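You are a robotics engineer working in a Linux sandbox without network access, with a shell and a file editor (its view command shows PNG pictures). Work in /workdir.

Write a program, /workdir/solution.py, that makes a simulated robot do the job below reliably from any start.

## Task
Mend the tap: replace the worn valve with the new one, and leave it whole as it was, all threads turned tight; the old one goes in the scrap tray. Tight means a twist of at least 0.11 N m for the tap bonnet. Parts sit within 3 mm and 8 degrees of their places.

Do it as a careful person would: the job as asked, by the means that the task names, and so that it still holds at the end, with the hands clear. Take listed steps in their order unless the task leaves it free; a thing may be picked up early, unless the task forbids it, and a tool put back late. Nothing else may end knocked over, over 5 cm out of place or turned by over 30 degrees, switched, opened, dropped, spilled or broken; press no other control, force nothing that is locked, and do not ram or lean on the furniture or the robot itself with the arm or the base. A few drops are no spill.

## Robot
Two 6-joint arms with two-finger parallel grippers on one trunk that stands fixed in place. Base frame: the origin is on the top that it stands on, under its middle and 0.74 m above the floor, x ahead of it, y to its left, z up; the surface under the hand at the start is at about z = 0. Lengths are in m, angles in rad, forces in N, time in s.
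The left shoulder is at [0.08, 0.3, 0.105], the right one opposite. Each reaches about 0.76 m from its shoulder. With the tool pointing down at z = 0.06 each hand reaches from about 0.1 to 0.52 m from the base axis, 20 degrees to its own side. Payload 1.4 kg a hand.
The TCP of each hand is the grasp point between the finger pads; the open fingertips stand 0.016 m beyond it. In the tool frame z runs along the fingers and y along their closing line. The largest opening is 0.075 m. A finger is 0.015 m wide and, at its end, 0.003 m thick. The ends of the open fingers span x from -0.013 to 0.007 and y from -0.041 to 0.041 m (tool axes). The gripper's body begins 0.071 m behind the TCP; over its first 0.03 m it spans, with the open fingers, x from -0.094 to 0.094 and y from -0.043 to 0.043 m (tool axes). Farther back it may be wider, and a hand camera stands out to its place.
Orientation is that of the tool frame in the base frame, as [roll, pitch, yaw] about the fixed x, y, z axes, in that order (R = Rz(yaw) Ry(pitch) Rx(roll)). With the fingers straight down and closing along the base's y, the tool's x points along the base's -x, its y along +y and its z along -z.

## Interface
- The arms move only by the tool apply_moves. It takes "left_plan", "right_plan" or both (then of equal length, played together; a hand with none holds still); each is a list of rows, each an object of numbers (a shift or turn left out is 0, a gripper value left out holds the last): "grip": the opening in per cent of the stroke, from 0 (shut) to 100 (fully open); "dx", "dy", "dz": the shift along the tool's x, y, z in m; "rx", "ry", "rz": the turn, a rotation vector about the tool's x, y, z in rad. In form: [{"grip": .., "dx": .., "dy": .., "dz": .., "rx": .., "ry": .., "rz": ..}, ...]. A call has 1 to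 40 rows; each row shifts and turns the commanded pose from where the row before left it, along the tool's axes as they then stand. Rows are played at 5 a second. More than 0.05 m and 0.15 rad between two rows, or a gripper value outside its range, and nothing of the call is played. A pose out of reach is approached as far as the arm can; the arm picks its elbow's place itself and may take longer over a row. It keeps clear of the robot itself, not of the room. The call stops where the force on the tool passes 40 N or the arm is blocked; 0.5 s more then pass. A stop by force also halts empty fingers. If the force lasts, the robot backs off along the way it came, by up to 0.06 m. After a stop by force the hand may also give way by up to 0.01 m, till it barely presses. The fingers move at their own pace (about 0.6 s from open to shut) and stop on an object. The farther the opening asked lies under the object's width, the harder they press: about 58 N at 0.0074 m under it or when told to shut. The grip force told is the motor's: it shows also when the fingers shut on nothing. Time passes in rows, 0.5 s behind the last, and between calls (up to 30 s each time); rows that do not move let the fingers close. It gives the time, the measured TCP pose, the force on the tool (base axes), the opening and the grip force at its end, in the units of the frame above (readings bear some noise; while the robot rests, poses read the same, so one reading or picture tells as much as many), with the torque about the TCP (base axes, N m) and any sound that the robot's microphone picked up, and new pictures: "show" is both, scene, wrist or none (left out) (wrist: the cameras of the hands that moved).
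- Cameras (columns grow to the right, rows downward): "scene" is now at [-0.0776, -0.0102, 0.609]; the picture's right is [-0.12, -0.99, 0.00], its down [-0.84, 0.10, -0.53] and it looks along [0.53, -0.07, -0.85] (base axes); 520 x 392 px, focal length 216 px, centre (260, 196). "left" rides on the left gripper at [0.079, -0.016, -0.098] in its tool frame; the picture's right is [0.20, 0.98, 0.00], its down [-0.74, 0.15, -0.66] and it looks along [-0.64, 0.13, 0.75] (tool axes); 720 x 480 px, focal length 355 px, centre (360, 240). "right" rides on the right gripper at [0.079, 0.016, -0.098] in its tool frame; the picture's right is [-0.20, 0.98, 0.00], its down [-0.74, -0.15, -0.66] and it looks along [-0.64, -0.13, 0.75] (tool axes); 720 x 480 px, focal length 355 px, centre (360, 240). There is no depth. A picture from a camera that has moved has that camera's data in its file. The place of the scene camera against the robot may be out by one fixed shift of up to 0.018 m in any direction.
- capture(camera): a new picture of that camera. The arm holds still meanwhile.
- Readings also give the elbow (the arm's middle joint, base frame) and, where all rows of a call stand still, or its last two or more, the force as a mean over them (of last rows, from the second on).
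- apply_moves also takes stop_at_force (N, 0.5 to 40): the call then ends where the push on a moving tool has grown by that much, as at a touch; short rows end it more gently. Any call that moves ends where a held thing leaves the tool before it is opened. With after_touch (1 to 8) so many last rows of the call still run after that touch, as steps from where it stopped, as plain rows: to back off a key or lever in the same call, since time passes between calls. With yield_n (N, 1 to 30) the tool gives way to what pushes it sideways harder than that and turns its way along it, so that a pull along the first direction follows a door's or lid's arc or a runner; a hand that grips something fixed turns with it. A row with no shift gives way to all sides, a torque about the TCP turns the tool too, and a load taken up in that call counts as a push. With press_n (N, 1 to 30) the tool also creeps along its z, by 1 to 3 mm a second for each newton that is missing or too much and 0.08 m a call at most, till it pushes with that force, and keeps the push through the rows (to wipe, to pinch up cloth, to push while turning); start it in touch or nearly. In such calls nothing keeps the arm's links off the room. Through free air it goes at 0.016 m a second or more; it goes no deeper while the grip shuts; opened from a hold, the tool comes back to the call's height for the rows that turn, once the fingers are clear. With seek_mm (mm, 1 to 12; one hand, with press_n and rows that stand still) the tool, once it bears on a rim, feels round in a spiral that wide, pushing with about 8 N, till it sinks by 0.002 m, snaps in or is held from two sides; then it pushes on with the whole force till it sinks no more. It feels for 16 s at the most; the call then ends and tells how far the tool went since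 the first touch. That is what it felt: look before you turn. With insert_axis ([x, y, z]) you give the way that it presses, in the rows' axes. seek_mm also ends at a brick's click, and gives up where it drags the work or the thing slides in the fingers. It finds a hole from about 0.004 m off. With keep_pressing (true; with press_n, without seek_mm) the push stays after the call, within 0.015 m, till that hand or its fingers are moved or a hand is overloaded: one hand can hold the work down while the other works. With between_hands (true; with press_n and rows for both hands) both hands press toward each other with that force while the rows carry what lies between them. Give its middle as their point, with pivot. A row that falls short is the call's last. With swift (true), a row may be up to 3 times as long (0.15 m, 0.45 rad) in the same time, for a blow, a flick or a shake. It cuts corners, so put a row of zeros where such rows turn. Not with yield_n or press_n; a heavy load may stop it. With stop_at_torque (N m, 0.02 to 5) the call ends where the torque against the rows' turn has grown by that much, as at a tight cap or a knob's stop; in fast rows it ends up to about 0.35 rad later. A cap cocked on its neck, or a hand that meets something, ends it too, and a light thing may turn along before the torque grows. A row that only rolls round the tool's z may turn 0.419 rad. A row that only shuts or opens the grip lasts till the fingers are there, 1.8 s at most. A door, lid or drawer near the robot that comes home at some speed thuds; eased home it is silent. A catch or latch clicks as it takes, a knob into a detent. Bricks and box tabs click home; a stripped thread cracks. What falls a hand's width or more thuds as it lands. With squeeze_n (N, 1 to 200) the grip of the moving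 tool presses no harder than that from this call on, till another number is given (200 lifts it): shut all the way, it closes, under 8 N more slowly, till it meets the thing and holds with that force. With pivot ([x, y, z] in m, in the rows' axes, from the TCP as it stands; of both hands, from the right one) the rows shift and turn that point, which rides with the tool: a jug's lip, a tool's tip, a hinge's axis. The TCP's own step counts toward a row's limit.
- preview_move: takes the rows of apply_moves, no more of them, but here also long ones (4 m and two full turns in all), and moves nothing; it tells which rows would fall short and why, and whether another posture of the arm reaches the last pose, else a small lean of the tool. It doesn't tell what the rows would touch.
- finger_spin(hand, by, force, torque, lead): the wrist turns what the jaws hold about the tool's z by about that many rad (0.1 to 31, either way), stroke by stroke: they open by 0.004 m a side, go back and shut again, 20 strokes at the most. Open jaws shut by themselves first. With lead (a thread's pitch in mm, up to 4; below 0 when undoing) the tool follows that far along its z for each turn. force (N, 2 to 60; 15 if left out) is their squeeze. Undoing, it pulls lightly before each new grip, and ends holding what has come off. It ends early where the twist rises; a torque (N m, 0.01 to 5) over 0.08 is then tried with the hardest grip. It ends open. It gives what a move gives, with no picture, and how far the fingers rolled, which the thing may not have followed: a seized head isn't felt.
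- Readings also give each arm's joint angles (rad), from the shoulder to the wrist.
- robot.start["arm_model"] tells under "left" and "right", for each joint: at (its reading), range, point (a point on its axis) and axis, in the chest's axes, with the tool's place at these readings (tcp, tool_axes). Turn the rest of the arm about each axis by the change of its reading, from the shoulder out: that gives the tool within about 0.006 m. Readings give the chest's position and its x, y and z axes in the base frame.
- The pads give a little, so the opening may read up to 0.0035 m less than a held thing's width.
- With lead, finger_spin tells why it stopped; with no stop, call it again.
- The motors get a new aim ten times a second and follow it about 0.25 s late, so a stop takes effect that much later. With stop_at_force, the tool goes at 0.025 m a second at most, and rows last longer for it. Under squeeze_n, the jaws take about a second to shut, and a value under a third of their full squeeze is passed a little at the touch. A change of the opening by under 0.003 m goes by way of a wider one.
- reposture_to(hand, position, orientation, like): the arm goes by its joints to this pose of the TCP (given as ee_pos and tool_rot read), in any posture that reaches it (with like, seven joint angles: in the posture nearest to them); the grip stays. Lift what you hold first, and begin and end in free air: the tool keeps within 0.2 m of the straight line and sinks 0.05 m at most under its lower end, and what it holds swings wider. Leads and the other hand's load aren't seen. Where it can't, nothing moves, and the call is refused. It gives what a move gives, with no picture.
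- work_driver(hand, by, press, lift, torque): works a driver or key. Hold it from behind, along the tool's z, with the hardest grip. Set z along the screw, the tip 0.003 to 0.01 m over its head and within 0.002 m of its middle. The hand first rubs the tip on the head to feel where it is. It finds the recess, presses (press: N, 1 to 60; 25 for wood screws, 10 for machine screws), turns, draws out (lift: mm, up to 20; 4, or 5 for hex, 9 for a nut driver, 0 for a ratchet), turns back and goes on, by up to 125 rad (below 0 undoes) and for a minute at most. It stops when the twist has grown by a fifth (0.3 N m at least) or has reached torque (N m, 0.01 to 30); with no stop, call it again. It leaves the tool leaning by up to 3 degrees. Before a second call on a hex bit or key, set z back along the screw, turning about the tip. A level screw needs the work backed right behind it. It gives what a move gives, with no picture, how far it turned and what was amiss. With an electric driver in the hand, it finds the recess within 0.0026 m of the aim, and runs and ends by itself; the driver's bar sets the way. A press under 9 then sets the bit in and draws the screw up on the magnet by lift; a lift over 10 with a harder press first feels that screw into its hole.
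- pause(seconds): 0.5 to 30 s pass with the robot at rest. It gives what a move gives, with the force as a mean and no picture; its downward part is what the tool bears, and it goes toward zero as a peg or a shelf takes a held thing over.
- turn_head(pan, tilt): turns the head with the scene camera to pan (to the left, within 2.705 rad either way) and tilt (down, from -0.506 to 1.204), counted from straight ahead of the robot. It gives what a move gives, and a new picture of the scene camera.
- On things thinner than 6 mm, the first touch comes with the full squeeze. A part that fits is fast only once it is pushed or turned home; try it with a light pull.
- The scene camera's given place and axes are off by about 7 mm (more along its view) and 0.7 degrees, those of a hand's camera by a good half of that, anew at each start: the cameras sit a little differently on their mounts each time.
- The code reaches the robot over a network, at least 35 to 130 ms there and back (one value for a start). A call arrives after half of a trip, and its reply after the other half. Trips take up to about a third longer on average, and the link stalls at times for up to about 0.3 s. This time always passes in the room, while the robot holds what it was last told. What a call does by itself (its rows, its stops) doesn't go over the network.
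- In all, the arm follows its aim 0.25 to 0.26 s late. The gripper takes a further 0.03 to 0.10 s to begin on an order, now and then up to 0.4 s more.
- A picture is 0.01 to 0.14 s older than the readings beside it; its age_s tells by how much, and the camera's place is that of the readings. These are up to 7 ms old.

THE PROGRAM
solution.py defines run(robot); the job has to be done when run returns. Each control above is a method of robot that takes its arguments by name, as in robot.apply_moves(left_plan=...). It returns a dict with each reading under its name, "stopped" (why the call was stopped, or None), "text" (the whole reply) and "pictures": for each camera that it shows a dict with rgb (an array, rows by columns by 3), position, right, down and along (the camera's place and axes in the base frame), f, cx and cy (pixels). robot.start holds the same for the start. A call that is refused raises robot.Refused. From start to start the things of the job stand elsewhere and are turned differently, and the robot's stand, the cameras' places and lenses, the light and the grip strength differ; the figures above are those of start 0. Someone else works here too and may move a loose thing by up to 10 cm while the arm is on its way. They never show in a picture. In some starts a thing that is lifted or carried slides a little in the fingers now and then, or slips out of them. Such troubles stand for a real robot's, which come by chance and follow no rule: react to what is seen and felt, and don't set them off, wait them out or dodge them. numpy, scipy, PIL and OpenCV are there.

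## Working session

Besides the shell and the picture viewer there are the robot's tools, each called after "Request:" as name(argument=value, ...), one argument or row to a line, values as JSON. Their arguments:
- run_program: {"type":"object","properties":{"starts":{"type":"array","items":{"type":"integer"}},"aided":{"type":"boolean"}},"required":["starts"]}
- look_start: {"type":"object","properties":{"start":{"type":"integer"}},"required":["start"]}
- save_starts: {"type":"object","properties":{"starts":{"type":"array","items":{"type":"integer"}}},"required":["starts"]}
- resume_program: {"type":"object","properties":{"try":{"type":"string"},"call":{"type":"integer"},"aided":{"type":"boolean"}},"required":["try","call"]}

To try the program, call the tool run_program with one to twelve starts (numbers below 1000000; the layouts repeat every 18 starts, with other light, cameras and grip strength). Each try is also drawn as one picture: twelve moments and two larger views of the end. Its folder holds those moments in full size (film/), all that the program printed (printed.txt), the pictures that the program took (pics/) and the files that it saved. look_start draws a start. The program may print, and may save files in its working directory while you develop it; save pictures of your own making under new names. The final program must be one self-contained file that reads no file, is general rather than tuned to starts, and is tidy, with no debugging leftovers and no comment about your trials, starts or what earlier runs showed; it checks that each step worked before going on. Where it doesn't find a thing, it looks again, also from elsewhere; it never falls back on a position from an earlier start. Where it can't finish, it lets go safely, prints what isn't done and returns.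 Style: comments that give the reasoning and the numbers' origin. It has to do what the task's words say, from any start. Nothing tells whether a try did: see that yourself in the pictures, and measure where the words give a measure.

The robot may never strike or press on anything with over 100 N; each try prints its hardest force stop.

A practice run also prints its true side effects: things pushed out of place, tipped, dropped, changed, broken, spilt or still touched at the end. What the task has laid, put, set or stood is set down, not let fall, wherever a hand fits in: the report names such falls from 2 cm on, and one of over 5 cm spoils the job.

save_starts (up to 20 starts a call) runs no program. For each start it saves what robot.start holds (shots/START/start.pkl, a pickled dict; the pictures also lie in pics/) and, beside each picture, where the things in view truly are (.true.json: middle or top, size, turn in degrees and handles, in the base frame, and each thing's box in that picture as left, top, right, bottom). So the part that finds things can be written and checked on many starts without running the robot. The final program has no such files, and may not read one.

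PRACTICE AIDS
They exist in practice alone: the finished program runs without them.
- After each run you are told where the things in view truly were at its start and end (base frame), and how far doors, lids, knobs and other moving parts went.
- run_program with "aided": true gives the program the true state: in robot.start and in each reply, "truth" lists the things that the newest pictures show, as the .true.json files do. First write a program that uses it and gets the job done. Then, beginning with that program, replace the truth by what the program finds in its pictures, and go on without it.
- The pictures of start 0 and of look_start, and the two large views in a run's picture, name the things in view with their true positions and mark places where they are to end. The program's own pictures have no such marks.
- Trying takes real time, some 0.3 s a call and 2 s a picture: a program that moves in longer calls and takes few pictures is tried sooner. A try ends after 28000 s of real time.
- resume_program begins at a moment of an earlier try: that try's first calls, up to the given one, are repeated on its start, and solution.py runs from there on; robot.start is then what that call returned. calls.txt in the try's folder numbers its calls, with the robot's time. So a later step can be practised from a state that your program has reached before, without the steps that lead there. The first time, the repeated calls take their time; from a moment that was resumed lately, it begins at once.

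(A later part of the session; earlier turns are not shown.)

```bash
cd /workdir/runs/002_start0; ls . pics; cut -c1-420 printed.txt; cat calls.txt | cut -c1-200
```

```text
.:
calls.txt
film
film.png
log.pkl
pics
printed.txt
solution.py

pics:
000_left.json
000_left.png
000_right.json
000_right.png
000_scene.json
000_scene.png
002_right.json
002_right.png
002_scene.json
002_scene.png
003_right.json
003_right.png
004_right.json
004_right.png
006_right.json
006_right.png
006_scene.json
006_scene.png
007_right.json
007_right.png
008_right.json
008_right.png
009_right.json
009_right.png
013_right.json
013_right.png
015_right.json
015_right.png
019_right.json
019_right.png
019_scene.json
019_scene.png
[{'name': 'new valve', 'centre': [0.359, -0.201, 0.024], 'size': [0.021, 0.021, 0.047], 'yaw': 90.0, 'tilt': 0, 'foot_top_z': [0.0, 0.047]}, {'name': 'tap bonnet', 'centre': [0.246, -0.16, 0.104], 'size': [0.037, 0.037, 0.042], 'yaw': -90.0, 'tilt': 0, 'foot_top_z': [0.084, 0.125]}, {'name': 'tap lever', 'centre': [0.233, -0.16, 0.12], 'size': [0.029, 0.054, 0.017], 'yaw': -90.0, 'tilt': 0, 'foot_top_z': [0.111, 0.12
[up] t=1.0 p=[ 0.3917 -0.2921  0.1459] cmd-p=[-11.7  12.1  74.1] rot err=[-0.2619 -1.4899 -0.0878] F=[-0.5, 0.6, -1.9] T=[0.01, -0.04, 0.0] w=0.075 gf=0.1 q=[0.019, 0.443, 0.0, 1.203, 1.522, 1.566, 0.016] stop=None
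time_s: 1.0
left_ee_pos: [0.3972, 0.2955, 0.112]
left_tool_rot: [-3.135, -0.007, 3.141]
left_ft_force: [-0.1, -0.1, 0.6]
left_ft_torque: [0.01, 0.02, -0.01]
left_width: 0.075
left_grasp_force: 0.0
left_joint angles: [0.009, 0.433, 0.0, 1.349, 1.367, 1.564, 0.009]
left_elbow: [0.1909, 0.299, 0.3449]
right_ee_pos: [0.3917, -0.2921, 0.1459]
right_tool_rot: [3.137, -0.026, -3.14]
right_ft_force: [-0.5, 0.6, -1.9]
right_ft_torque: [0.01, -0.04, 0.0]
right_width: 0.075
right_grasp_force: 0.1
right_joint angles: [0.019, 0.443, 0.0, 1.203, 1.522, 1.566, 0.016]
right_elbow: [0.1931, -0.2969, 0.343]
right hand out of reach, approached as far as the arm can: row 2 (row 2: joint 4 at its end (1 is at the shoulder); short by 0.018 m and 0.0 rad)
right joints allow a turn about the tool's z of: [2.094, -2.094]
chest position: [-0.0001, -0.0002, 0.1051]
chest axes: [[1.0, 0.0, 0.0], [0.0, 1.0, 0.0], [0.0, 0.0, 1.0]]
head pan, tilt: [-0.122, 1.009]
[leaflet] t=1.9 p=[ 0.3906 -0.2837  0.1487] cmd-p=[-10.6 133.7 111.3] rot err=[-0.2619 -1.4899 -0.0878] F=[-0.9, 0.7, -1.4] T=[0.03, -0.01, 0.01] w=0.075 gf=0.0 q=[0.042, 0.442, 0.0, 1.194, 1.532, 1.566, 0.038] stop=None
[leaflet] t=2.9 p=[ 0.4307 -0.2823  0.1534] cmd-p=[-10.7 132.3 106.6] rot err=[-0.4815 -1.0895 -0.2991] F=[1.6, -0.6, 1.7] T=[-0.01, 0.05, 0.01] w=0.075 gf=0.1 q=[0.042, 0.403, 0.0, 1.206, 1.349, 1.569, 0.038] stop=None
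[leaflet] t=4.3 p=[ 0.4304 -0.1825  0.1569] cmd-p=[-10.4 132.5 103.1] rot err=[-0.7071 -0.0586 -0.3488] F=[-3.3, -1.3, -2.5] T=[0.03, -0.04, 0.01] w=0.075 gf=0.1 q=[0.295, 0.464, 0.0, 1.105, 1.377, 1.616, 0.284] stop=None
[tap] t=6.2 p=[ 0.3127 -0.2906  0.1157] cmd-p=[-12.7 130.6 104.3] rot err=[ 0.0911 -0.5157  0.0335] F=[2.2, -0.3, 0.9] T=[-0.02, 0.06, -0.02] w=0.075 gf=0.0 q=[0.033, 0.103, 0.0, 1.756, 1.293, 1.573, 0.033] stop=None
[tap] t=7.4 p=[ 0.2523 -0.2916  0.0663] cmd-p=[-12.3 131.6 103.7] rot err=[ 0.0912 -0.2865  0.0337] F=[3.0, 0.0, 0.5] T=[-0.04, 0.04, 0.04] w=0.075 gf=0.1 q=[0.037, -0.101, 0.0, 2.159, 1.091, 1.573, 0.035] stop=None
[tap] t=8.5 p=[ 0.2122 -0.2926  0.0468] cmd-p=[-12.2 132.6 103.2] rot err=[ 0.0914 -0.401  -0.0343] F=[1.5, -0.5, 0.5] T=[0.0, -0.01, -0.03] w=0.075 gf=0.0 q=[0.038, -0.241, 0.0, 2.353, 1.037, 1.573, 0.038] stop=None
[tap] t=9.3 p=[ 0.2122 -0.292   0.047 ] cmd-p=[ 33.8 132.  113. ] rot err=[ 0.2091 -0.2397 88.4762] F=[0.0, -0.7, 0.4] T=[-0.01, 0.05, -0.04] w=0.075 gf=0.0 q=[0.045, -0.243, 0.0, 2.353, 1.037, 1.569, 0.019] stop=None
[tap] t=10.2 p=[ 0.2122 -0.292   0.047 ] cmd-p=[33.8 72.  83. ] rot err=[ 0.1567 -0.2935 88.4764] F=[0.2, -0.6, -0.4] T=[0.0, 0.04, -0.02] w=0.075 gf=0.0 q=[0.045, -0.243, 0.0, 2.353, 1.037, 1.569, 0.019] stop=None
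[tap] t=11.2 p=[ 0.2099 -0.2923  0.0824] cmd-p=[36.1 72.3 87.6] rot err=[ 0.6629 -0.5912 88.3027] F=[-1.0, -0.8, -1.2] T=[-0.02, -0.06, -0.02] w=0.075 gf=0.1 q=[0.045, -0.276, 0.0, 2.234, 1.197, 1.569, 0.016] stop=None
[tap] t=14.6 p=[ 0.2693 -0.2884  0.0841] cmd-p=[-23.3 128.4  85.9] rot err=[ 0.6268 -0.7713 87.178 ] F=[-0.9, 1.0, -1.6] T=[0.0, 0.02, 0.02] w=0.075 gf=0.1 q=[-0.15, -0.197, 0.0, 2.164, 1.189, 1.573, 1.372] stop=None
[tap] t=16.6 p=[ 0.2751 -0.2924  0.0825] cmd-p=[-29.1 132.4  77.5] rot err=[-0.2145  0.0939 35.6836] F=[1.0, -0.4, 1.0] T=[-0.04, 0.01, 0.02] w=0.075 gf=0.1 q=[-0.15, -0.302, 0.0, 2.251, 1.192, 1.567, 2.042] stop=None
[tap] t=17.5 p=[ 0.2752 -0.2924  0.0824] cmd-p=[-29.2 192.4  77.6] rot err=[-0.2145  0.0939 35.6836] F=[0.5, -0.7, 1.2] T=[0.0, -0.03, 0.01] w=0.075 gf=0.0 q=[-0.15, -0.302, 0.0, 2.251, 1.192, 1.567, 2.042] stop=None
[tap] t=18.6 p=[ 0.2756 -0.2924  0.0245] cmd-p=[-29.6 192.4  75.5] rot err=[-0.2125  0.2888 35.9132] F=[1.1, -0.1, 1.7] T=[-0.05, 0.05, 0.01] w=0.075 gf=0.1 q=[-0.15, -0.237, 0.0, 2.443, 0.93, 1.567, 2.049] stop=None
[tap] t=19.8 p=[ 0.2715 -0.2919  0.087 ] cmd-p=[-25.5 191.9  83. ] rot err=[-0.0044 -0.9539 36.0861] F=[0.0, 0.1, -1.2] T=[-0.01, -0.05, 0.05] w=0.075 gf=0.1 q=[-0.15, -0.304, 0.0, 2.232, 1.23, 1.567, 2.051] stop=None
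[valve] t=23.3 p=[ 0.2887 -0.425   0.0902] cmd-p=[ 51.3 225.   79.8] rot err=[-0.1792 -0.2478 36.4169] F=[-1.1, 1.4, -1.0] T=[0.01, -0.02, -0.02] w=0.075 gf=0.1 q=[-0.52, 0.138, 0.0, 1.819, 1.192, 1.567, 0.113] stop=None
[valve] t=24.7 p=[ 0.2925 -0.4277  0.0155] cmd-p=[ 47.5 227.7  54.5] rot err=[-0.0519  0.1396 36.3021] F=[1.5, 1.2, 17.7] T=[-0.49, 0.4, 0.04] w=0.0748 gf=0.2 q=[-0.522, 0.227, 0.0, 2.019, 0.892, 1.569, 0.112] stop=None
time_s: 24.7
left_ee_pos: [0.3972, 0.2956, 0.112]
left_tool_rot: [-3.135, -0.007, 3.141]
left_ft_force: [0.1, -0.2, -0.4]
left_ft_torque: [0.03, 0.01, -0.02]
left_width: 0.075
left_grasp_force: 0.0
left_joint angles: [0.009, 0.433, 0.0, 1.349, 1.367, 1.564, 0.009]
left_elbow: [0.1909, 0.299, 0.3449]
right_ee_pos: [0.2925, -0.4277, 0.0155]
right_tool_rot: [3.14, 0.002, 2.508]
right_ft_force: [1.5, 1.2, 17.7]
right_ft_torque: [-0.49, 0.4, 0.04]
right_width: 0.0748
right_grasp_force: 0.2
right_joint angles: [-0.522, 0.227, 0.0, 2.019, 0.892, 1.569, 0.112]
right_elbow: [0.129, -0.34, 0.3622]
right joints allow a turn about the tool's z of: [1.92, -2.269]
chest position: [-0.0001, -0.0002, 0.1051]
chest axes: [[1.0, 0.0, 0.0002], [0.0, 1.0, -0.0003], [-0.0002, 0.0003, 1.0]]
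head pan, tilt: [-0.122, 1.009]
[{'name': 'new valve', 'centre': [0.359, -0.201, 0.024], 'size': [0.021, 0.021, 0.047], 'yaw': 90.0, 'tilt': 0, 'foot_top_z': [0.0, 0.047]}, {'name': 'tap bonnet', 'centre': [0.246, -0.16, 0.104], 'size': [0.037, 0.037, 0.042], 'yaw': -90.0, 'tilt': 0, 'foot_top_z': [0.084, 0.125]}, {'name': 'tap lever', 'centre': [0.233, -0.16, 0.12], 'size': [0.029, 0.054, 0.017], 'yaw': -90.0, 'tilt': 0, 'foot_top_z': [0.111, 0.12
1 1.0 s apply_moves
2 1.9 s apply_moves
3 2.9 s apply_moves
4 4.3 s apply_moves
5 6.2 s apply_moves
6 7.4 s apply_moves
7 8.5 s apply_moves
8 9.3 s apply_moves
9 10.2 s apply_moves
10 11.2 s apply_moves
11 14.6 s apply_moves
12 16.6 s apply_moves
13 17.5 s apply_moves
14 18.6 s apply_moves
15 19.8 s apply_moves
16 23.3 s apply_moves
17 24.7 s apply_moves
```

View /workdir/runs/002_start0/film.png

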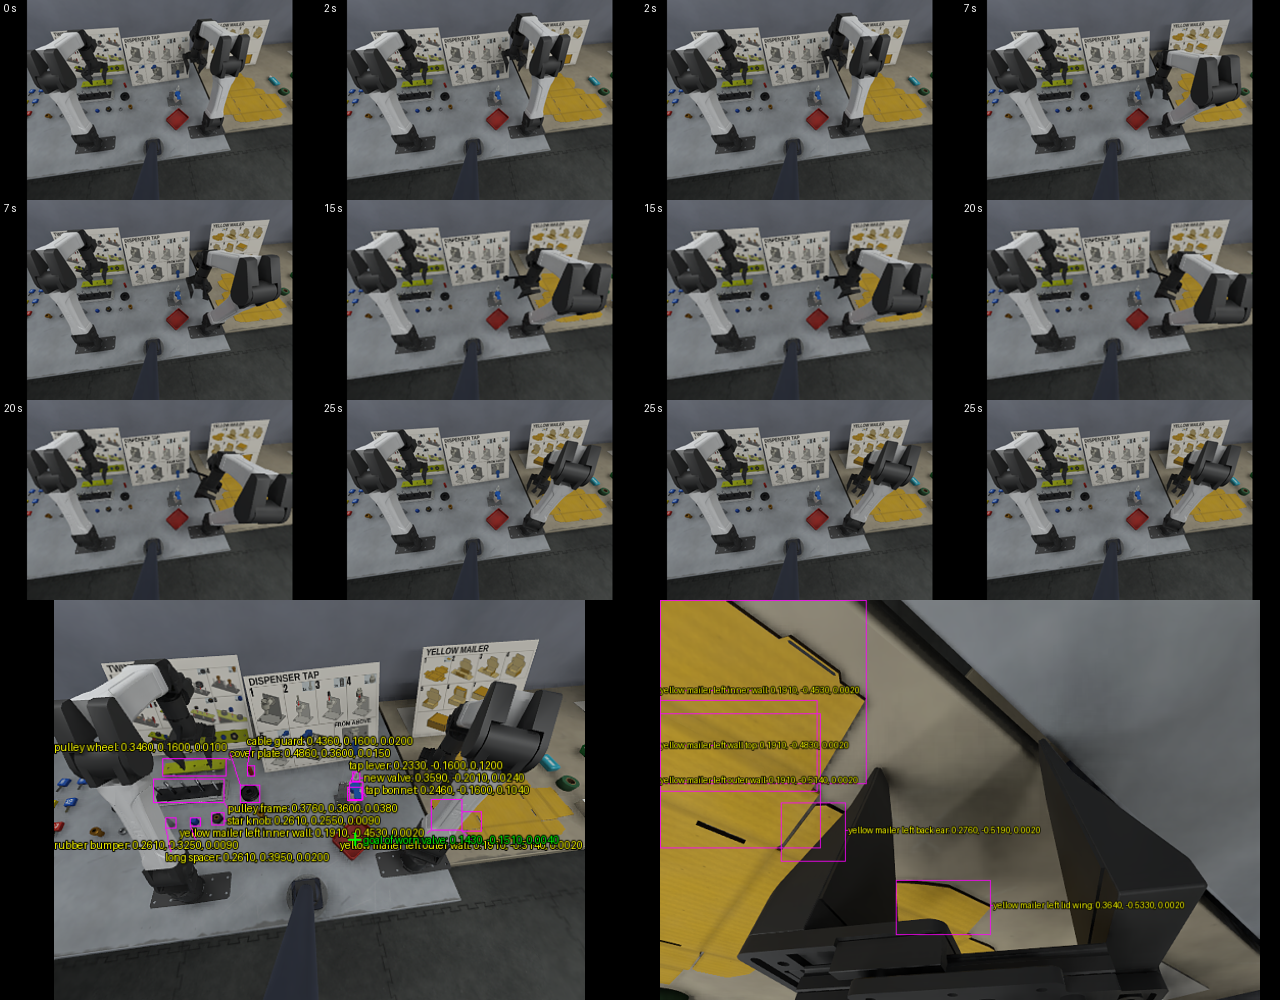

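```bash
cd /workdir; cat > dev/kin.py <<'EOF'
import numpy as np, pickle
from scipy.spatial.transform import Rotation as Rot
np.set_printoptions(precision=4, suppress=True, linewidth=200)
R0 = np.array([[-1.,0,0],[0,1,0],[0,0,-1]])
def Rz(a): return Rot.from_euler('z',a).as_matrix()
def Ry(a): return Rot.from_euler('y',a).as_matrix()
def Rx(a): return Rot.from_euler('x',a).as_matrix()
class Kin:
    def __init__(s,start,side='right'):
        m=start['arm_model'][side]; s.idx=[0,1,3,4,5,6]
        c=np.array(start['chest position'])
        s.at=np.array(m['at'])[s.idx]; s.rng=np.array(m['range'])[s.idx]
        s.pt=np.array(m['point'])[s.idx]+c; s.ax=np.array(m['axis'])[s.idx]
        s.ax/=np.linalg.norm(s.ax,axis=1)[:,None]
        s.tcp=np.array(m['tcp'])+c; s.R=Rot.from_matrix(np.array(m['tool_axes']).T).as_matrix()
    def fk(s,q,full=False):
        R=np.eye(3);t=np.zeros(3);P=[];A=[]
        for i in range(6):
            P.append(R@s.pt[i]+t);A.append(R@s.ax[i])
            Ri=Rot.from_rotvec(s.ax[i]*(q[i]-s.at[i])).as_matrix()
            t=t+R@(s.pt[i]-Ri@s.pt[i]);R=R@Ri
        p=R@s.tcp+t
        if full: return p,R@s.R,np.array(P),np.array(A)
        return p,R@s.R
    def ik(s,p,R,q0=None):
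        q=(s.at if q0 is None else q0).copy()
        for it in range(60):
            pp,RR,P,A=s.fk(q,True)
            e=np.r_[p-pp,0.3*Rot.from_matrix(R@RR.T).as_rotvec()]
            if np.linalg.norm(e)<1e-6: break
            J=np.vstack([np.cross(A,pp-P).T,0.3*A.T])
            dq=np.linalg.solve(J.T@J+1e-5*np.eye(6),J.T@e)
            q+=dq*min(1,0.4/np.abs(dq).max())
        return q,np.linalg.norm(e)
    def margin(s,q): return np.minimum(q-s.rng[:,0],s.rng[:,1]-q)
EOF
cat > /tmp/t.py <<'EOF'
import sys; sys.path.insert(0,'/workdir/dev')
from kin import *
st=pickle.load(open('/workdir/shots/0/start.pkl','rb'))
k=Kin(st)
log=pickle.load(open('/workdir/runs/002_start0/log.pkl','rb'))
for tag,cp,cR,o in log:
    q=np.array(o['right_joint angles'])[k.idx]
    p,R=k.fk(q)
    print((p-o['right_ee_pos'])*1000, np.degrees(Rot.from_matrix(R@Rot.from_euler('xyz',o['right_tool_rot']).as_matrix().T).as_rotvec()))
    if 'out of reach' in o['text']: print([l for l in o['text'].split('\n') if 'reach' in l])
for side in ['right','left']:
  k=Kin(st,side)
  for xy in [(0.246,-0.16),(0.246,-0.21),(0.146,-0.16),(0.196,-0.16),(0.196,-0.21),(0.063,-0.107),(0.139,-0.251),(0.329,0.025),(0.359,-0.2),(0.223,0.0)]:
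    b=np.array([0.06,-0.3 if side=='right' else 0.3]); d=np.array(xy)-b; az=np.arctan2(d[1],d[0])
    out=[]
    for tilt in [0,0.1,0.2,0.4]:
        R=Rz(az)@Ry(-tilt)@R0
        zs=[]
        q=None
        for z in np.arange(0.0,0.4,0.005):
            q,e=k.ik(np.array([*xy,z]),R,q)
            if e<1e-4 and k.margin(q).min()>0: zs.append(z)
        out.append((round(min(zs),3),round(max(zs),3)) if zs else None)
    print(side,xy,'r=%.3f az=%.2f'%(np.linalg.norm(d),az),[None if o is None else tuple(map(float,o)) for o in out])
EOF
python3 /tmp/t.py
```

```text
[-0.164  -0.3212  0.1302] [-0.0154  0.025   0.0747]
['right hand out of reach, approached as far as the arm can: row 2 (row 2: joint 4 at its end (1 is at the shoulder); short by 0.018 m and 0.0 rad)']
[-0.0084 -0.1572 -0.0669] [-0.0488  0.03    0.1325]
['right hand out of reach, approached as far as the arm can: row 1 (row 1: joint 4 at its end (1 is at the shoulder); short by 0.019 m and 0.0 rad)']
[ 0.1383 -0.3704  0.9135] [ 0.0119 -0.1395 -0.0177]
[-0.2104 -0.2087  0.4709] [-0.0269 -0.0788  0.0885]
[-0.3309 -0.1949  0.1089] [-0.0574  0.0736  0.0284]
[-0.3708 -0.3251 -0.139 ] [-0.0526  0.1307  0.1428]
[-0.3426 -0.5192 -0.0352] [-0.0538  0.0157 -0.0396]
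[-0.296  -0.221   0.0342] [ 0.0702  0.0246 -0.0404]
["right hand out of reach, approached as far as the arm can: row 1 (row 1: the arm would meet the robot's body; short by 0.002 m and 0.07 rad)"]
[-0.296  -0.221   0.0342] [ 0.0024  0.0228 -0.04  ]
["right hand out of reach, approached as far as the arm can: row 1 (row 1: the arm would meet the robot's body; short by 0.022 m and 0.0 rad)"]
[ 0.1511 -0.1362  0.1168] [ 0.1227 -0.0313 -0.0417]
[ 0.0072 -0.2597  0.5028] [-0.0752 -0.0647 -0.0288]
[-0.2524 -0.0701 -0.143 ] [0.0345 0.0843 0.0855]
['right hand out of reach, approached as far as the arm can: row 7 (row 7: joint 6 at its end (1 is at the shoulder); short by 0.002 m and 0.122 rad)']
[-0.3524 -0.0701 -0.043 ] [0.0345 0.0843 0.0855]
['right hand out of reach, approached as far as the arm can: row 1 (row 1: joint 6 at its end (1 is at the shoulder); short by 0.029 m and 0.0 rad)']
[ 0.1874 -0.3547  0.1768] [ 0.0536 -0.0164 -0.0854]
[-0.2011 -0.2167  0.1391] [ 0.0578  0.0044 -0.0293]
[-0.0556  0.2515 -0.2104] [0.153  0.0824 0.1419]
[-0.0342 -0.2822  0.1417] [-0.0227 -0.084  -0.0293]
right (0.246, -0.16) r=0.233 az=0.65 [(0.0, 0.18), (0.0, 0.2), (0.0, 0.22), (0.0, 0.265)]
right (0.246, -0.21) r=0.207 az=0.45 [(0.0, 0.175), (0.0, 0.195), (0.0, 0.215), (0.0, 0.26)]
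right (0.146, -0.16) r=0.164 az=1.02 [(0.0, 0.17), (0.0, 0.19), (0.0, 0.205), (0.0, 0.245)]
right (0.196, -0.16) r=0.195 az=0.80 [(0.0, 0.175), (0.0, 0.195), (0.0, 0.215), (0.0, 0.26)]
right (0.196, -0.21) r=0.163 az=0.58 [(0.0, 0.17), (0.0, 0.185), (0.0, 0.205), (0.0, 0.245)]
right (0.063, -0.107) r=0.193 az=1.56 [(0.0, 0.175), (0.0, 0.195), (0.0, 0.215), (0.0, 0.255)]
right (0.139, -0.251) r=0.093 az=0.56 [(0.0, 0.145), (0.0, 0.155), (0.0, 0.165), (0.0, 0.195)]
right (0.329, 0.025) r=0.422 az=0.88 [(0.0, 0.085), (0.0, 0.125), (0.0, 0.165), (0.0, 0.23)]
right (0.359, -0.2) r=0.315 az=0.32 [(0.0, 0.16), (0.0, 0.19), (0.0, 0.215), (0.0, 0.27)]
right (0.223, 0.0) r=0.341 az=1.07 [(0.0, 0.15), (0.0, 0.18), (0.0, 0.21), (0.0, 0.265)]
left (0.246, -0.16) r=0.496 az=-1.19 [None, (0.0, 0.005), (0.0, 0.07), (0.0, 0.16)]
left (0.246, -0.21) r=0.543 az=-1.22 [None, None, None, (0.0, 0.08)]
left (0.146, -0.16) r=0.468 az=-1.39 [(0.0, 0.015), (0.0, 0.07), (0.0, 0.115), (0.0, 0.195)]
left (0.196, -0.16) r=0.480 az=-1.28 [None, (0.0, 0.05), (0.0, 0.1), (0.0, 0.18)]
left (0.196, -0.21) r=0.528 az=-1.31 [None, None, None, (0.0, 0.11)]
left (0.063, -0.107) r=0.407 az=-1.56 [(0.0, 0.105), (0.0, 0.14), (0.0, 0.175), (0.0, 0.24)]
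left (0.139, -0.251) r=0.557 az=-1.43 [None, None, None, (0.0, 0.045)]
left (0.329, 0.025) r=0.385 az=-0.80 [(0.0, 0.125), (0.0, 0.155), (0.0, 0.19), (0.0, 0.25)]
left (0.359, -0.2) r=0.583 az=-1.03 [None, None, None, None]
left (0.223, 0.0) r=0.341 az=-1.07 [(0.0, 0.15), (0.0, 0.18), (0.0, 0.21), (0.0, 0.265)]
```

```bash
cd /workdir; cat > dev/lib1.py <<'EOF'
def pose_at(p,yaw=None,tilt=0.,side='right'):
    b=np.array([0.06,-0.3 if side=='right' else 0.3]); d=np.array(p[:2])-b; az=np.arctan2(d[1],d[0])
    if yaw is None: yaw=az
    return np.array(p,float), Rz(az)@Ry(-tilt)@Rz(yaw-az)@R0
class Arm:
    def __init__(s, robot, side='right'):
        s.r=robot; s.side=side; s.last=robot.start; s.k=Kin(robot.start,side)
        s.cp,s.cR=s.pose(); s.log=[]
    def pose(s):
        return np.array(s.last[s.side+'_ee_pos']), Rot.from_euler('xyz',s.last[s.side+'_tool_rot']).as_matrix()
    def q(s): return np.array(s.last[s.side+'_joint angles'])[s.k.idx]
    def note(s,o,tag=''):
        s.last=o
        p,R=s.pose()
        extra=[l for l in o['text'].split('\n') if not l.startswith(('time_s','left_','right_','chest','head','right joints','left joints'))]
        print(f"[{tag}] t={o['time_s']} p={p} c-p={np.round((s.cp-p)*1000,1)} re={np.round(np.degrees(Rot.from_matrix(s.cR@R.T).as_rotvec()),1)} F={o[s.side+'_ft_force']} T={o[s.side+'_ft_torque']} w={o[s.side+'_width']} gf={o[s.side+'_grasp_force']} stop={o['stopped']} {extra}")
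        s.log.append((tag,s.cp.copy(),s.cR.copy(),o))
        return o
    def rows(s,p,R,step=0.03,ang=0.12,n=None):
        rv=Rot.from_matrix(s.cR.T@R).as_rotvec()
        if n is None: n=int(max(1,np.ceil(np.linalg.norm(p-s.cp)/step),np.ceil(np.linalg.norm(rv)/ang)))
        out=[]
        d=(p-s.cp)/n
        for i in range(n):
            Ri=s.cR@Rot.from_rotvec(rv*i/n).as_matrix()
            t=Ri.T@d
            out.append(dict(dx=t[0],dy=t[1],dz=t[2],rx=rv[0]/n,ry=rv[1]/n,rz=rv[2]/n))
        out=[{k:float(v) for k,v in r.items()} for r in out]
        return out
    def go(s,p,R=None,grip=None,tag='',step=0.03,ang=0.12,n=None,hold=0,**kw):
        p=np.array(p,float); R=s.cR if R is None else R
        q,e=s.k.ik(p,R,s.q())
        if e>1e-3 or s.k.margin(q).min()<0:
            print('UNREACH',tag,p,q); return
        rows=s.rows(p,R,step,ang,n)+[{'dx':0.} for _ in range(hold)]
        if grip is not None: rows[0]['grip']=grip
        o=s.r.apply_moves(**{s.side+'_plan':rows},**kw)
        s.cp,s.cR=p,R
        if 'out of reach' in o['text'] or o['stopped']:
            s.last=o; s.cp,s.cR=s.pose()
        return s.note(o,tag)
    def save(s,name='log.pkl'):
        pickle.dump(s.log,open(name,'wb'))
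EOF
cat > dev/e1.py <<'EOF'
def run(robot):
    a=Arm(robot)
    P=pose_at
    a.go(*P([0.36,-0.29,0.15],0,0.2),tag='up')
    a.go(*P([0.36,-0.25,0.24],0,0.5),tag='up')
    a.go(*P([0.38,-0.17,0.26],0,0.6),tag='leaflet',show='both')
    a.go(*P([0.42,-0.17,0.3],0,0.8),tag='leaflet',show='wrist')
    a.go(*P([0.40,-0.05,0.28],0.2,0.7),tag='leaflet',show='wrist')
    a.go(*P([0.30,-0.16,0.22],0,0.3),tag='tap')
    a.go(*P([0.246,-0.16,0.175],0,0.0),tag='tap',show='both')
    a.go(*P([0.246,-0.16,0.15],0,0.0),tag='tap',show='wrist')
    a.go(*P([0.246,-0.16,0.15],0.8,0.0),tag='tap',show='wrist')
    a.go(*P([0.246,-0.16,0.15],1.57,0.0),tag='tap',show='wrist')
    a.go(*P([0.246,-0.16,0.15],2.5,0.0),tag='tap',show='wrist')
    a.go(*P([0.246,-0.16,0.15],0.8,0.0),tag='tap')
    a.go(*P([0.246,-0.16,0.15],-0.6,0.0),tag='tap',show='wrist')
    a.go(*P([0.246,-0.16,0.15],-1.3,0.0),tag='tap',show='wrist')
    a.go(*P([0.246,-0.09,0.15],-1.1,0.0),tag='tap')
    a.go(*P([0.23,-0.09,0.09],-1.1,0.0),tag='tap',show='wrist')
    a.go(*P([0.23,-0.09,0.16],-1.1,0.0),tag='tap')
    a.go(*P([0.18,-0.16,0.16],0,0.0),tag='tap')
    a.go(*P([0.18,-0.16,0.10],0,0.0),tag='tap',show='wrist')
    a.go(*P([0.18,-0.16,0.16],0,0.0),tag='tap')
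    a.go(*P([0.34,-0.20,0.16],0,0.05),tag='valve')
    a.go(*P([0.35,-0.20,0.07],1.0,0.0),tag='valve',show='both')
    a.go(*P([0.35,-0.215,0.035],1.4,0.0),tag='valve',show='wrist')
    a.save()
EOF
cat dev/kin.py dev/lib1.py dev/e1.py > solution.py
```

```text
(no output)
```

Request:
run_program(
  starts=[0],
)

```text
start 0: the program ran to its end; ended at 40 s after 23 calls; force stops 0; side effects: none; picture: runs/003_start0/film.png
truly, at the start (base frame, m): new valve middle [0.359, -0.201, 0.024], turned 90.0 degrees; tap bonnet middle [0.246, -0.16, 0.104], turned -90.0 degrees; tap lever middle [0.233, -0.16, 0.12], turned -90.0 degrees; tap scrap top [0.143, -0.151, 0.004], turned -145.0 degrees; pulley frame middle [0.376, 0.36, 0.038], turned -90.0 degrees; cover plate middle [0.486, 0.36, 0.015], turned -90.0 degrees; cable guard middle [0.436, 0.16, 0.02], turned -90.0 degrees; rubber bumper middle [0.261, 0.325, 0.009], turned -90.0 degrees; star knob middle [0.261, 0.255, 0.009], turned -90.0 degrees; pulley wheel middle [0.346, 0.16, 0.01], turned -90.0 degrees; long spacer middle [0.261, 0.395, 0.02], turned -90.0 degrees; short spacer middle [0.256, 0.185, 0.005], turned -90.0 degrees; brass bush middle [0.256, 0.12, 0.014], turned -90.0 degrees; tap leaflet middle [0.543, -0.091, 0.133], turned -86.0 degrees; pulley leaflet middle [0.665, 0.36, 0.133], turned -90.0 degrees; yellow mailer left lid wing middle [0.364, -0.533, 0.002], turned to 0.0 degrees (shut 90.0, open 0.0)
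truly, at the end (base frame, m): new valve middle [0.359, -0.201, 0.024], turned 90.0 degrees; tap bonnet middle [0.246, -0.16, 0.104], turned -90.0 degrees; tap lever middle [0.233, -0.16, 0.12], turned -90.0 degrees; tap scrap top [0.143, -0.151, 0.004], turned -145.0 degrees; pulley frame middle [0.376, 0.36, 0.038], turned -90.0 degrees; cover plate middle [0.486, 0.36, 0.015], turned -90.0 degrees; cable guard middle [0.436, 0.16, 0.02], turned -90.0 degrees; rubber bumper middle [0.261, 0.325, 0.009], turned -90.0 degrees; star knob middle [0.261, 0.255, 0.009], turned -90.0 degrees; pulley wheel middle [0.346, 0.16, 0.01], turned -90.0 degrees; long spacer middle [0.261, 0.395, 0.02], turned -90.0 degrees; short spacer middle [0.256, 0.185, 0.005], turned -90.0 degrees; scrap tray middle [0.143, -0.151, 0.013], turned -145.0 degrees; tap leaflet middle [0.543, -0.091, 0.133], turned -86.0 degrees; brass bush middle [0.256, 0.12, 0.014], turned -90.0 degrees; pulley leaflet middle [0.665, 0.36, 0.133], turned -90.0 degrees
truly, parts that move: yellow mailer left lid wing turns from 90 (shut) to 0 (open) degrees: 0 at the start, 0 to 0 on the way, 0 at the end; yellow mailer left inner wall turns from 90 (shut) to 0 (open) degrees: 0 at the start, 0 to 0 on the way, 0 at the end
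.9 -0.1] F=[-1.5, -1.2, 0.6] T=[0.02, -0.04, -0.01] w=0.075 gf=0.1 stop=None []
[tap] t=10.9 p=[ 0.2474 -0.1594  0.1513] c-p=[-1.4 -0.6 -1.3] re=[-0.  -0.4 -0.1] F=[2.0, 0.0, 1.2] T=[0.0, 0.03, 0.02] w=0.075 gf=0.0 stop=None []
[tap] t=12.9 p=[ 0.2437 -0.1612  0.1495] c-p=[2.3 1.2 0.5] re=[ 0.1 -0.5  0.4] F=[-0.1, -0.4, -0.7] T=[0.0, 0.01, -0.01] w=0.075 gf=0.1 stop=None []
[tap] t=15.0 p=[ 0.2481 -0.1583  0.1494] c-p=[-2.1 -1.7  0.6] re=[ 0.2 -0.2  0.5] F=[1.7, 1.1, 0.7] T=[0.0, -0.01, -0.02] w=0.075 gf=0.0 stop=None []
[tap] t=17.2 p=[ 0.2484 -0.1579  0.1506] c-p=[-2.4 -2.1 -0.6] re=[-0.4  0.3  0.5] F=[0.7, 1.3, 0.6] T=[0.05, 0.02, -0.03] w=0.075 gf=0.0 stop=None []
[tap] t=20.9 p=[ 0.2442 -0.1599  0.149 ] c-p=[ 1.8 -0.1  1. ] re=[ 0.1 -0.2 -0.5] F=[-2.2, -0.6, -1.0] T=[0.0, -0.02, 0.01] w=0.075 gf=0.0 stop=None []
[tap] t=24.0 p=[ 0.2486 -0.1581  0.1502] c-p=[-2.6 -1.9 -0.2] re=[-0.   0.4 -0.7] F=[2.2, 1.3, 0.8] T=[0.0, 0.02, 0.03] w=0.075 gf=0.0 stop=None []
[tap] t=25.8 p=[ 0.249  -0.1585  0.1505] c-p=[-3.  -1.5 -0.5] re=[-0.1  0.3 -0.8] F=[1.5, 2.5, 0.9] T=[-0.02, -0.02, 0.03] w=0.075 gf=0.1 stop=None []
[tap] t=27.1 p=[ 0.2431 -0.0938  0.1494] c-p=[2.9 3.8 0.6] re=[ 0.2 -0.2  0.1] F=[-1.3, -1.9, -2.0] T=[0.03, 0.02, -0.02] w=0.075 gf=0.0 stop=None []
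[tap] t=28.3 p=[ 0.2315 -0.0856  0.1007] c-p=[ -1.5  -4.4 -10.7] re=[-1.6  0.5 -0. ] F=[1.3, 1.7, 7.2] T=[-0.47, 0.18, 0.02] w=0.0749 gf=0.0 stop=None []
[tap] t=29.5 p=[ 0.2287 -0.0907  0.1587] c-p=[1.3 0.7 1.3] re=[-0.4 -0.3  0.1] F=[-1.1, -1.0, -1.8] T=[0.05, -0.02, -0.02] w=0.075 gf=0.0 stop=None []
[tap] t=32.1 p=[ 0.1831 -0.1585  0.1597] c-p=[-3.1 -1.5  0.3] re=[-0.   0.2  0.4] F=[1.2, 1.3, 0.6] T=[-0.01, 0.03, -0.02] w=0.075 gf=0.2 stop=None []
[tap] t=33.2 p=[ 0.1809 -0.1593  0.1015] c-p=[-0.9 -0.7 -1.5] re=[ 0.1 -0.   0.2] F=[1.3, 0.9, -0.1] T=[-0.07, 0.03, -0.01] w=0.075 gf=0.0 stop=None []
[tap] t=34.2 p=[ 0.1798 -0.1617  0.1569] c-p=[0.2 1.7 3.1] re=[ 0.2 -0.1  0.2] F=[-1.4, -0.7, -2.3] T=[-0.01, -0.01, 0.01] w=0.075 gf=0.1 stop=None []
[valve] t=36.0 p=[ 0.3376 -0.1988  0.1598] c-p=[ 2.4 -1.2  0.2] re=[ 0.5  0.1 -0. ] F=[-2.3, -1.5, -2.4] T=[-0.03, -0.01, -0.03] w=0.075 gf=0.0 stop=None []
[valve] t=38.5 p=[ 0.3516 -0.2004  0.0755] c-p=[-1.6  0.4 -5.5] re=[-0.3  0.7  0.4] F=[0.1, 0.5, 0.6] T=[-0.03, 0.04, -0.02] w=0.075 gf=0.1 stop=None []
[valve] t=39.9 p=[ 0.3531 -0.2145  0.0358] c-p=[-3.1 -0.5 -0.8] re=[-0.2  0.2  0.3] F=[1.9, 1.8, -0.5] T=[-0.01, 0.0, -0.05] w=0.075 gf=0.1 stop=None []
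```

```bash
cd /workdir; cat > dev/mont.py <<'EOF'
import sys
from PIL import Image, ImageDraw
def mont(files,out,cols=2,scale=1.0,crop=None):
    ims=[]
    for f in files:
        im=Image.open(f).convert('RGB')
        if crop: im=im.crop(crop)
        im=im.resize((int(im.width*scale),int(im.height*scale)),Image.BICUBIC)
        ImageDraw.Draw(im).text((3,3),'/'.join(f.split('/')[-3::2]),fill=(255,0,0)); ims.append(im)
    w=max(i.width for i in ims);h=max(i.height for i in ims)
    M=Image.new('RGB',(w*cols,h*((len(ims)+cols-1)//cols)))
    for i,im in enumerate(ims): M.paste(im,((i%cols)*w,(i//cols)*h))
    M.save(out)
if __name__=='__main__':
    out=sys.argv[1];cols=int(sys.argv[2]);scale=float(sys.argv[3]);crop=None if sys.argv[4]=='-' else tuple(map(int,sys.argv[4].split(',')))
    mont(sys.argv[5:],out,cols,scale,crop)
EOF
ls runs/003_start0/pics/*right.png; F=($(ls runs/003_start0/pics/*right.png)); python3 dev/mont.py /tmp/a.png 2 1 - ${F[@]:1:4};python3 dev/mont.py /tmp/b.png 2 1 - ${F[@]:5:6}; python3 dev/mont.py /tmp/c.png 2 1 - ${F[@]:11:4}; head -7 runs/003_start0/printed.txt
```

```text
runs/003_start0/pics/000_right.png
runs/003_start0/pics/003_right.png
runs/003_start0/pics/004_right.png
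runs/003_start0/pics/005_right.png
runs/003_start0/pics/007_right.png
runs/003_start0/pics/008_right.png
runs/003_start0/pics/009_right.png
runs/003_start0/pics/010_right.png
runs/003_start0/pics/011_right.png
runs/003_start0/pics/014_right.png
runs/003_start0/pics/016_right.png
runs/003_start0/pics/018_right.png
runs/003_start0/pics/022_right.png
runs/003_start0/pics/026_right.png
runs/003_start0/pics/027_right.png
[up] t=1.0 p=[ 0.3611 -0.2913  0.1489] c-p=[-1.1  1.3  1.1] re=[ 0.  -0.7 -0.2] F=[2.0, 0.3, 0.7] T=[0.01, 0.02, 0.01] w=0.075 gf=0.1 stop=None []
[up] t=2.5 p=[ 0.3595 -0.2516  0.2326] c-p=[0.5 1.6 7.4] re=[ 0.2 -1.   0.1] F=[-0.4, -0.6, -2.4] T=[0.01, -0.01, 0.02] w=0.075 gf=0.1 stop=None []
[leaflet] t=3.9 p=[ 0.3762 -0.173   0.2582] c-p=[3.8 3.  1.8] re=[ 0.7 -0.8 -0.1] F=[-1.8, -0.7, -3.5] T=[-0.01, -0.02, 0.05] w=0.075 gf=0.0 stop=None []
[leaflet] t=5.1 p=[ 0.4164 -0.1693  0.2976] c-p=[ 3.6 -0.7  2.4] re=[ 0.2 -0.9 -0. ] F=[-2.3, -1.2, -2.7] T=[-0.01, 0.03, -0.02] w=0.075 gf=0.1 stop=None []
[leaflet] t=6.8 p=[ 0.4008 -0.0521  0.2813] c-p=[-0.8  2.1 -1.3] re=[0.  0.4 0.1] F=[-1.9, -2.3, -4.1] T=[0.01, -0.08, -0.02] w=0.075 gf=0.0 stop=None []
[tap] t=8.7 p=[ 0.3034 -0.1564  0.2205] c-p=[-3.4 -3.6 -0.5] re=[-0.   0.3 -0.7] F=[1.8, 1.3, 2.9] T=[0.02, 0.03, 0.01] w=0.075 gf=0.2 stop=None []
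[tap] t=10.0 p=[ 0.2491 -0.1591  0.1781] c-p=[-3.1 -0.9 -3.1] re=[-0.8  0.9 -0.1] F=[-1.5, -1.2, 0.6] T=[0.02, -0.04, -0.01] w=0.075 gf=0.1 stop=None []
```

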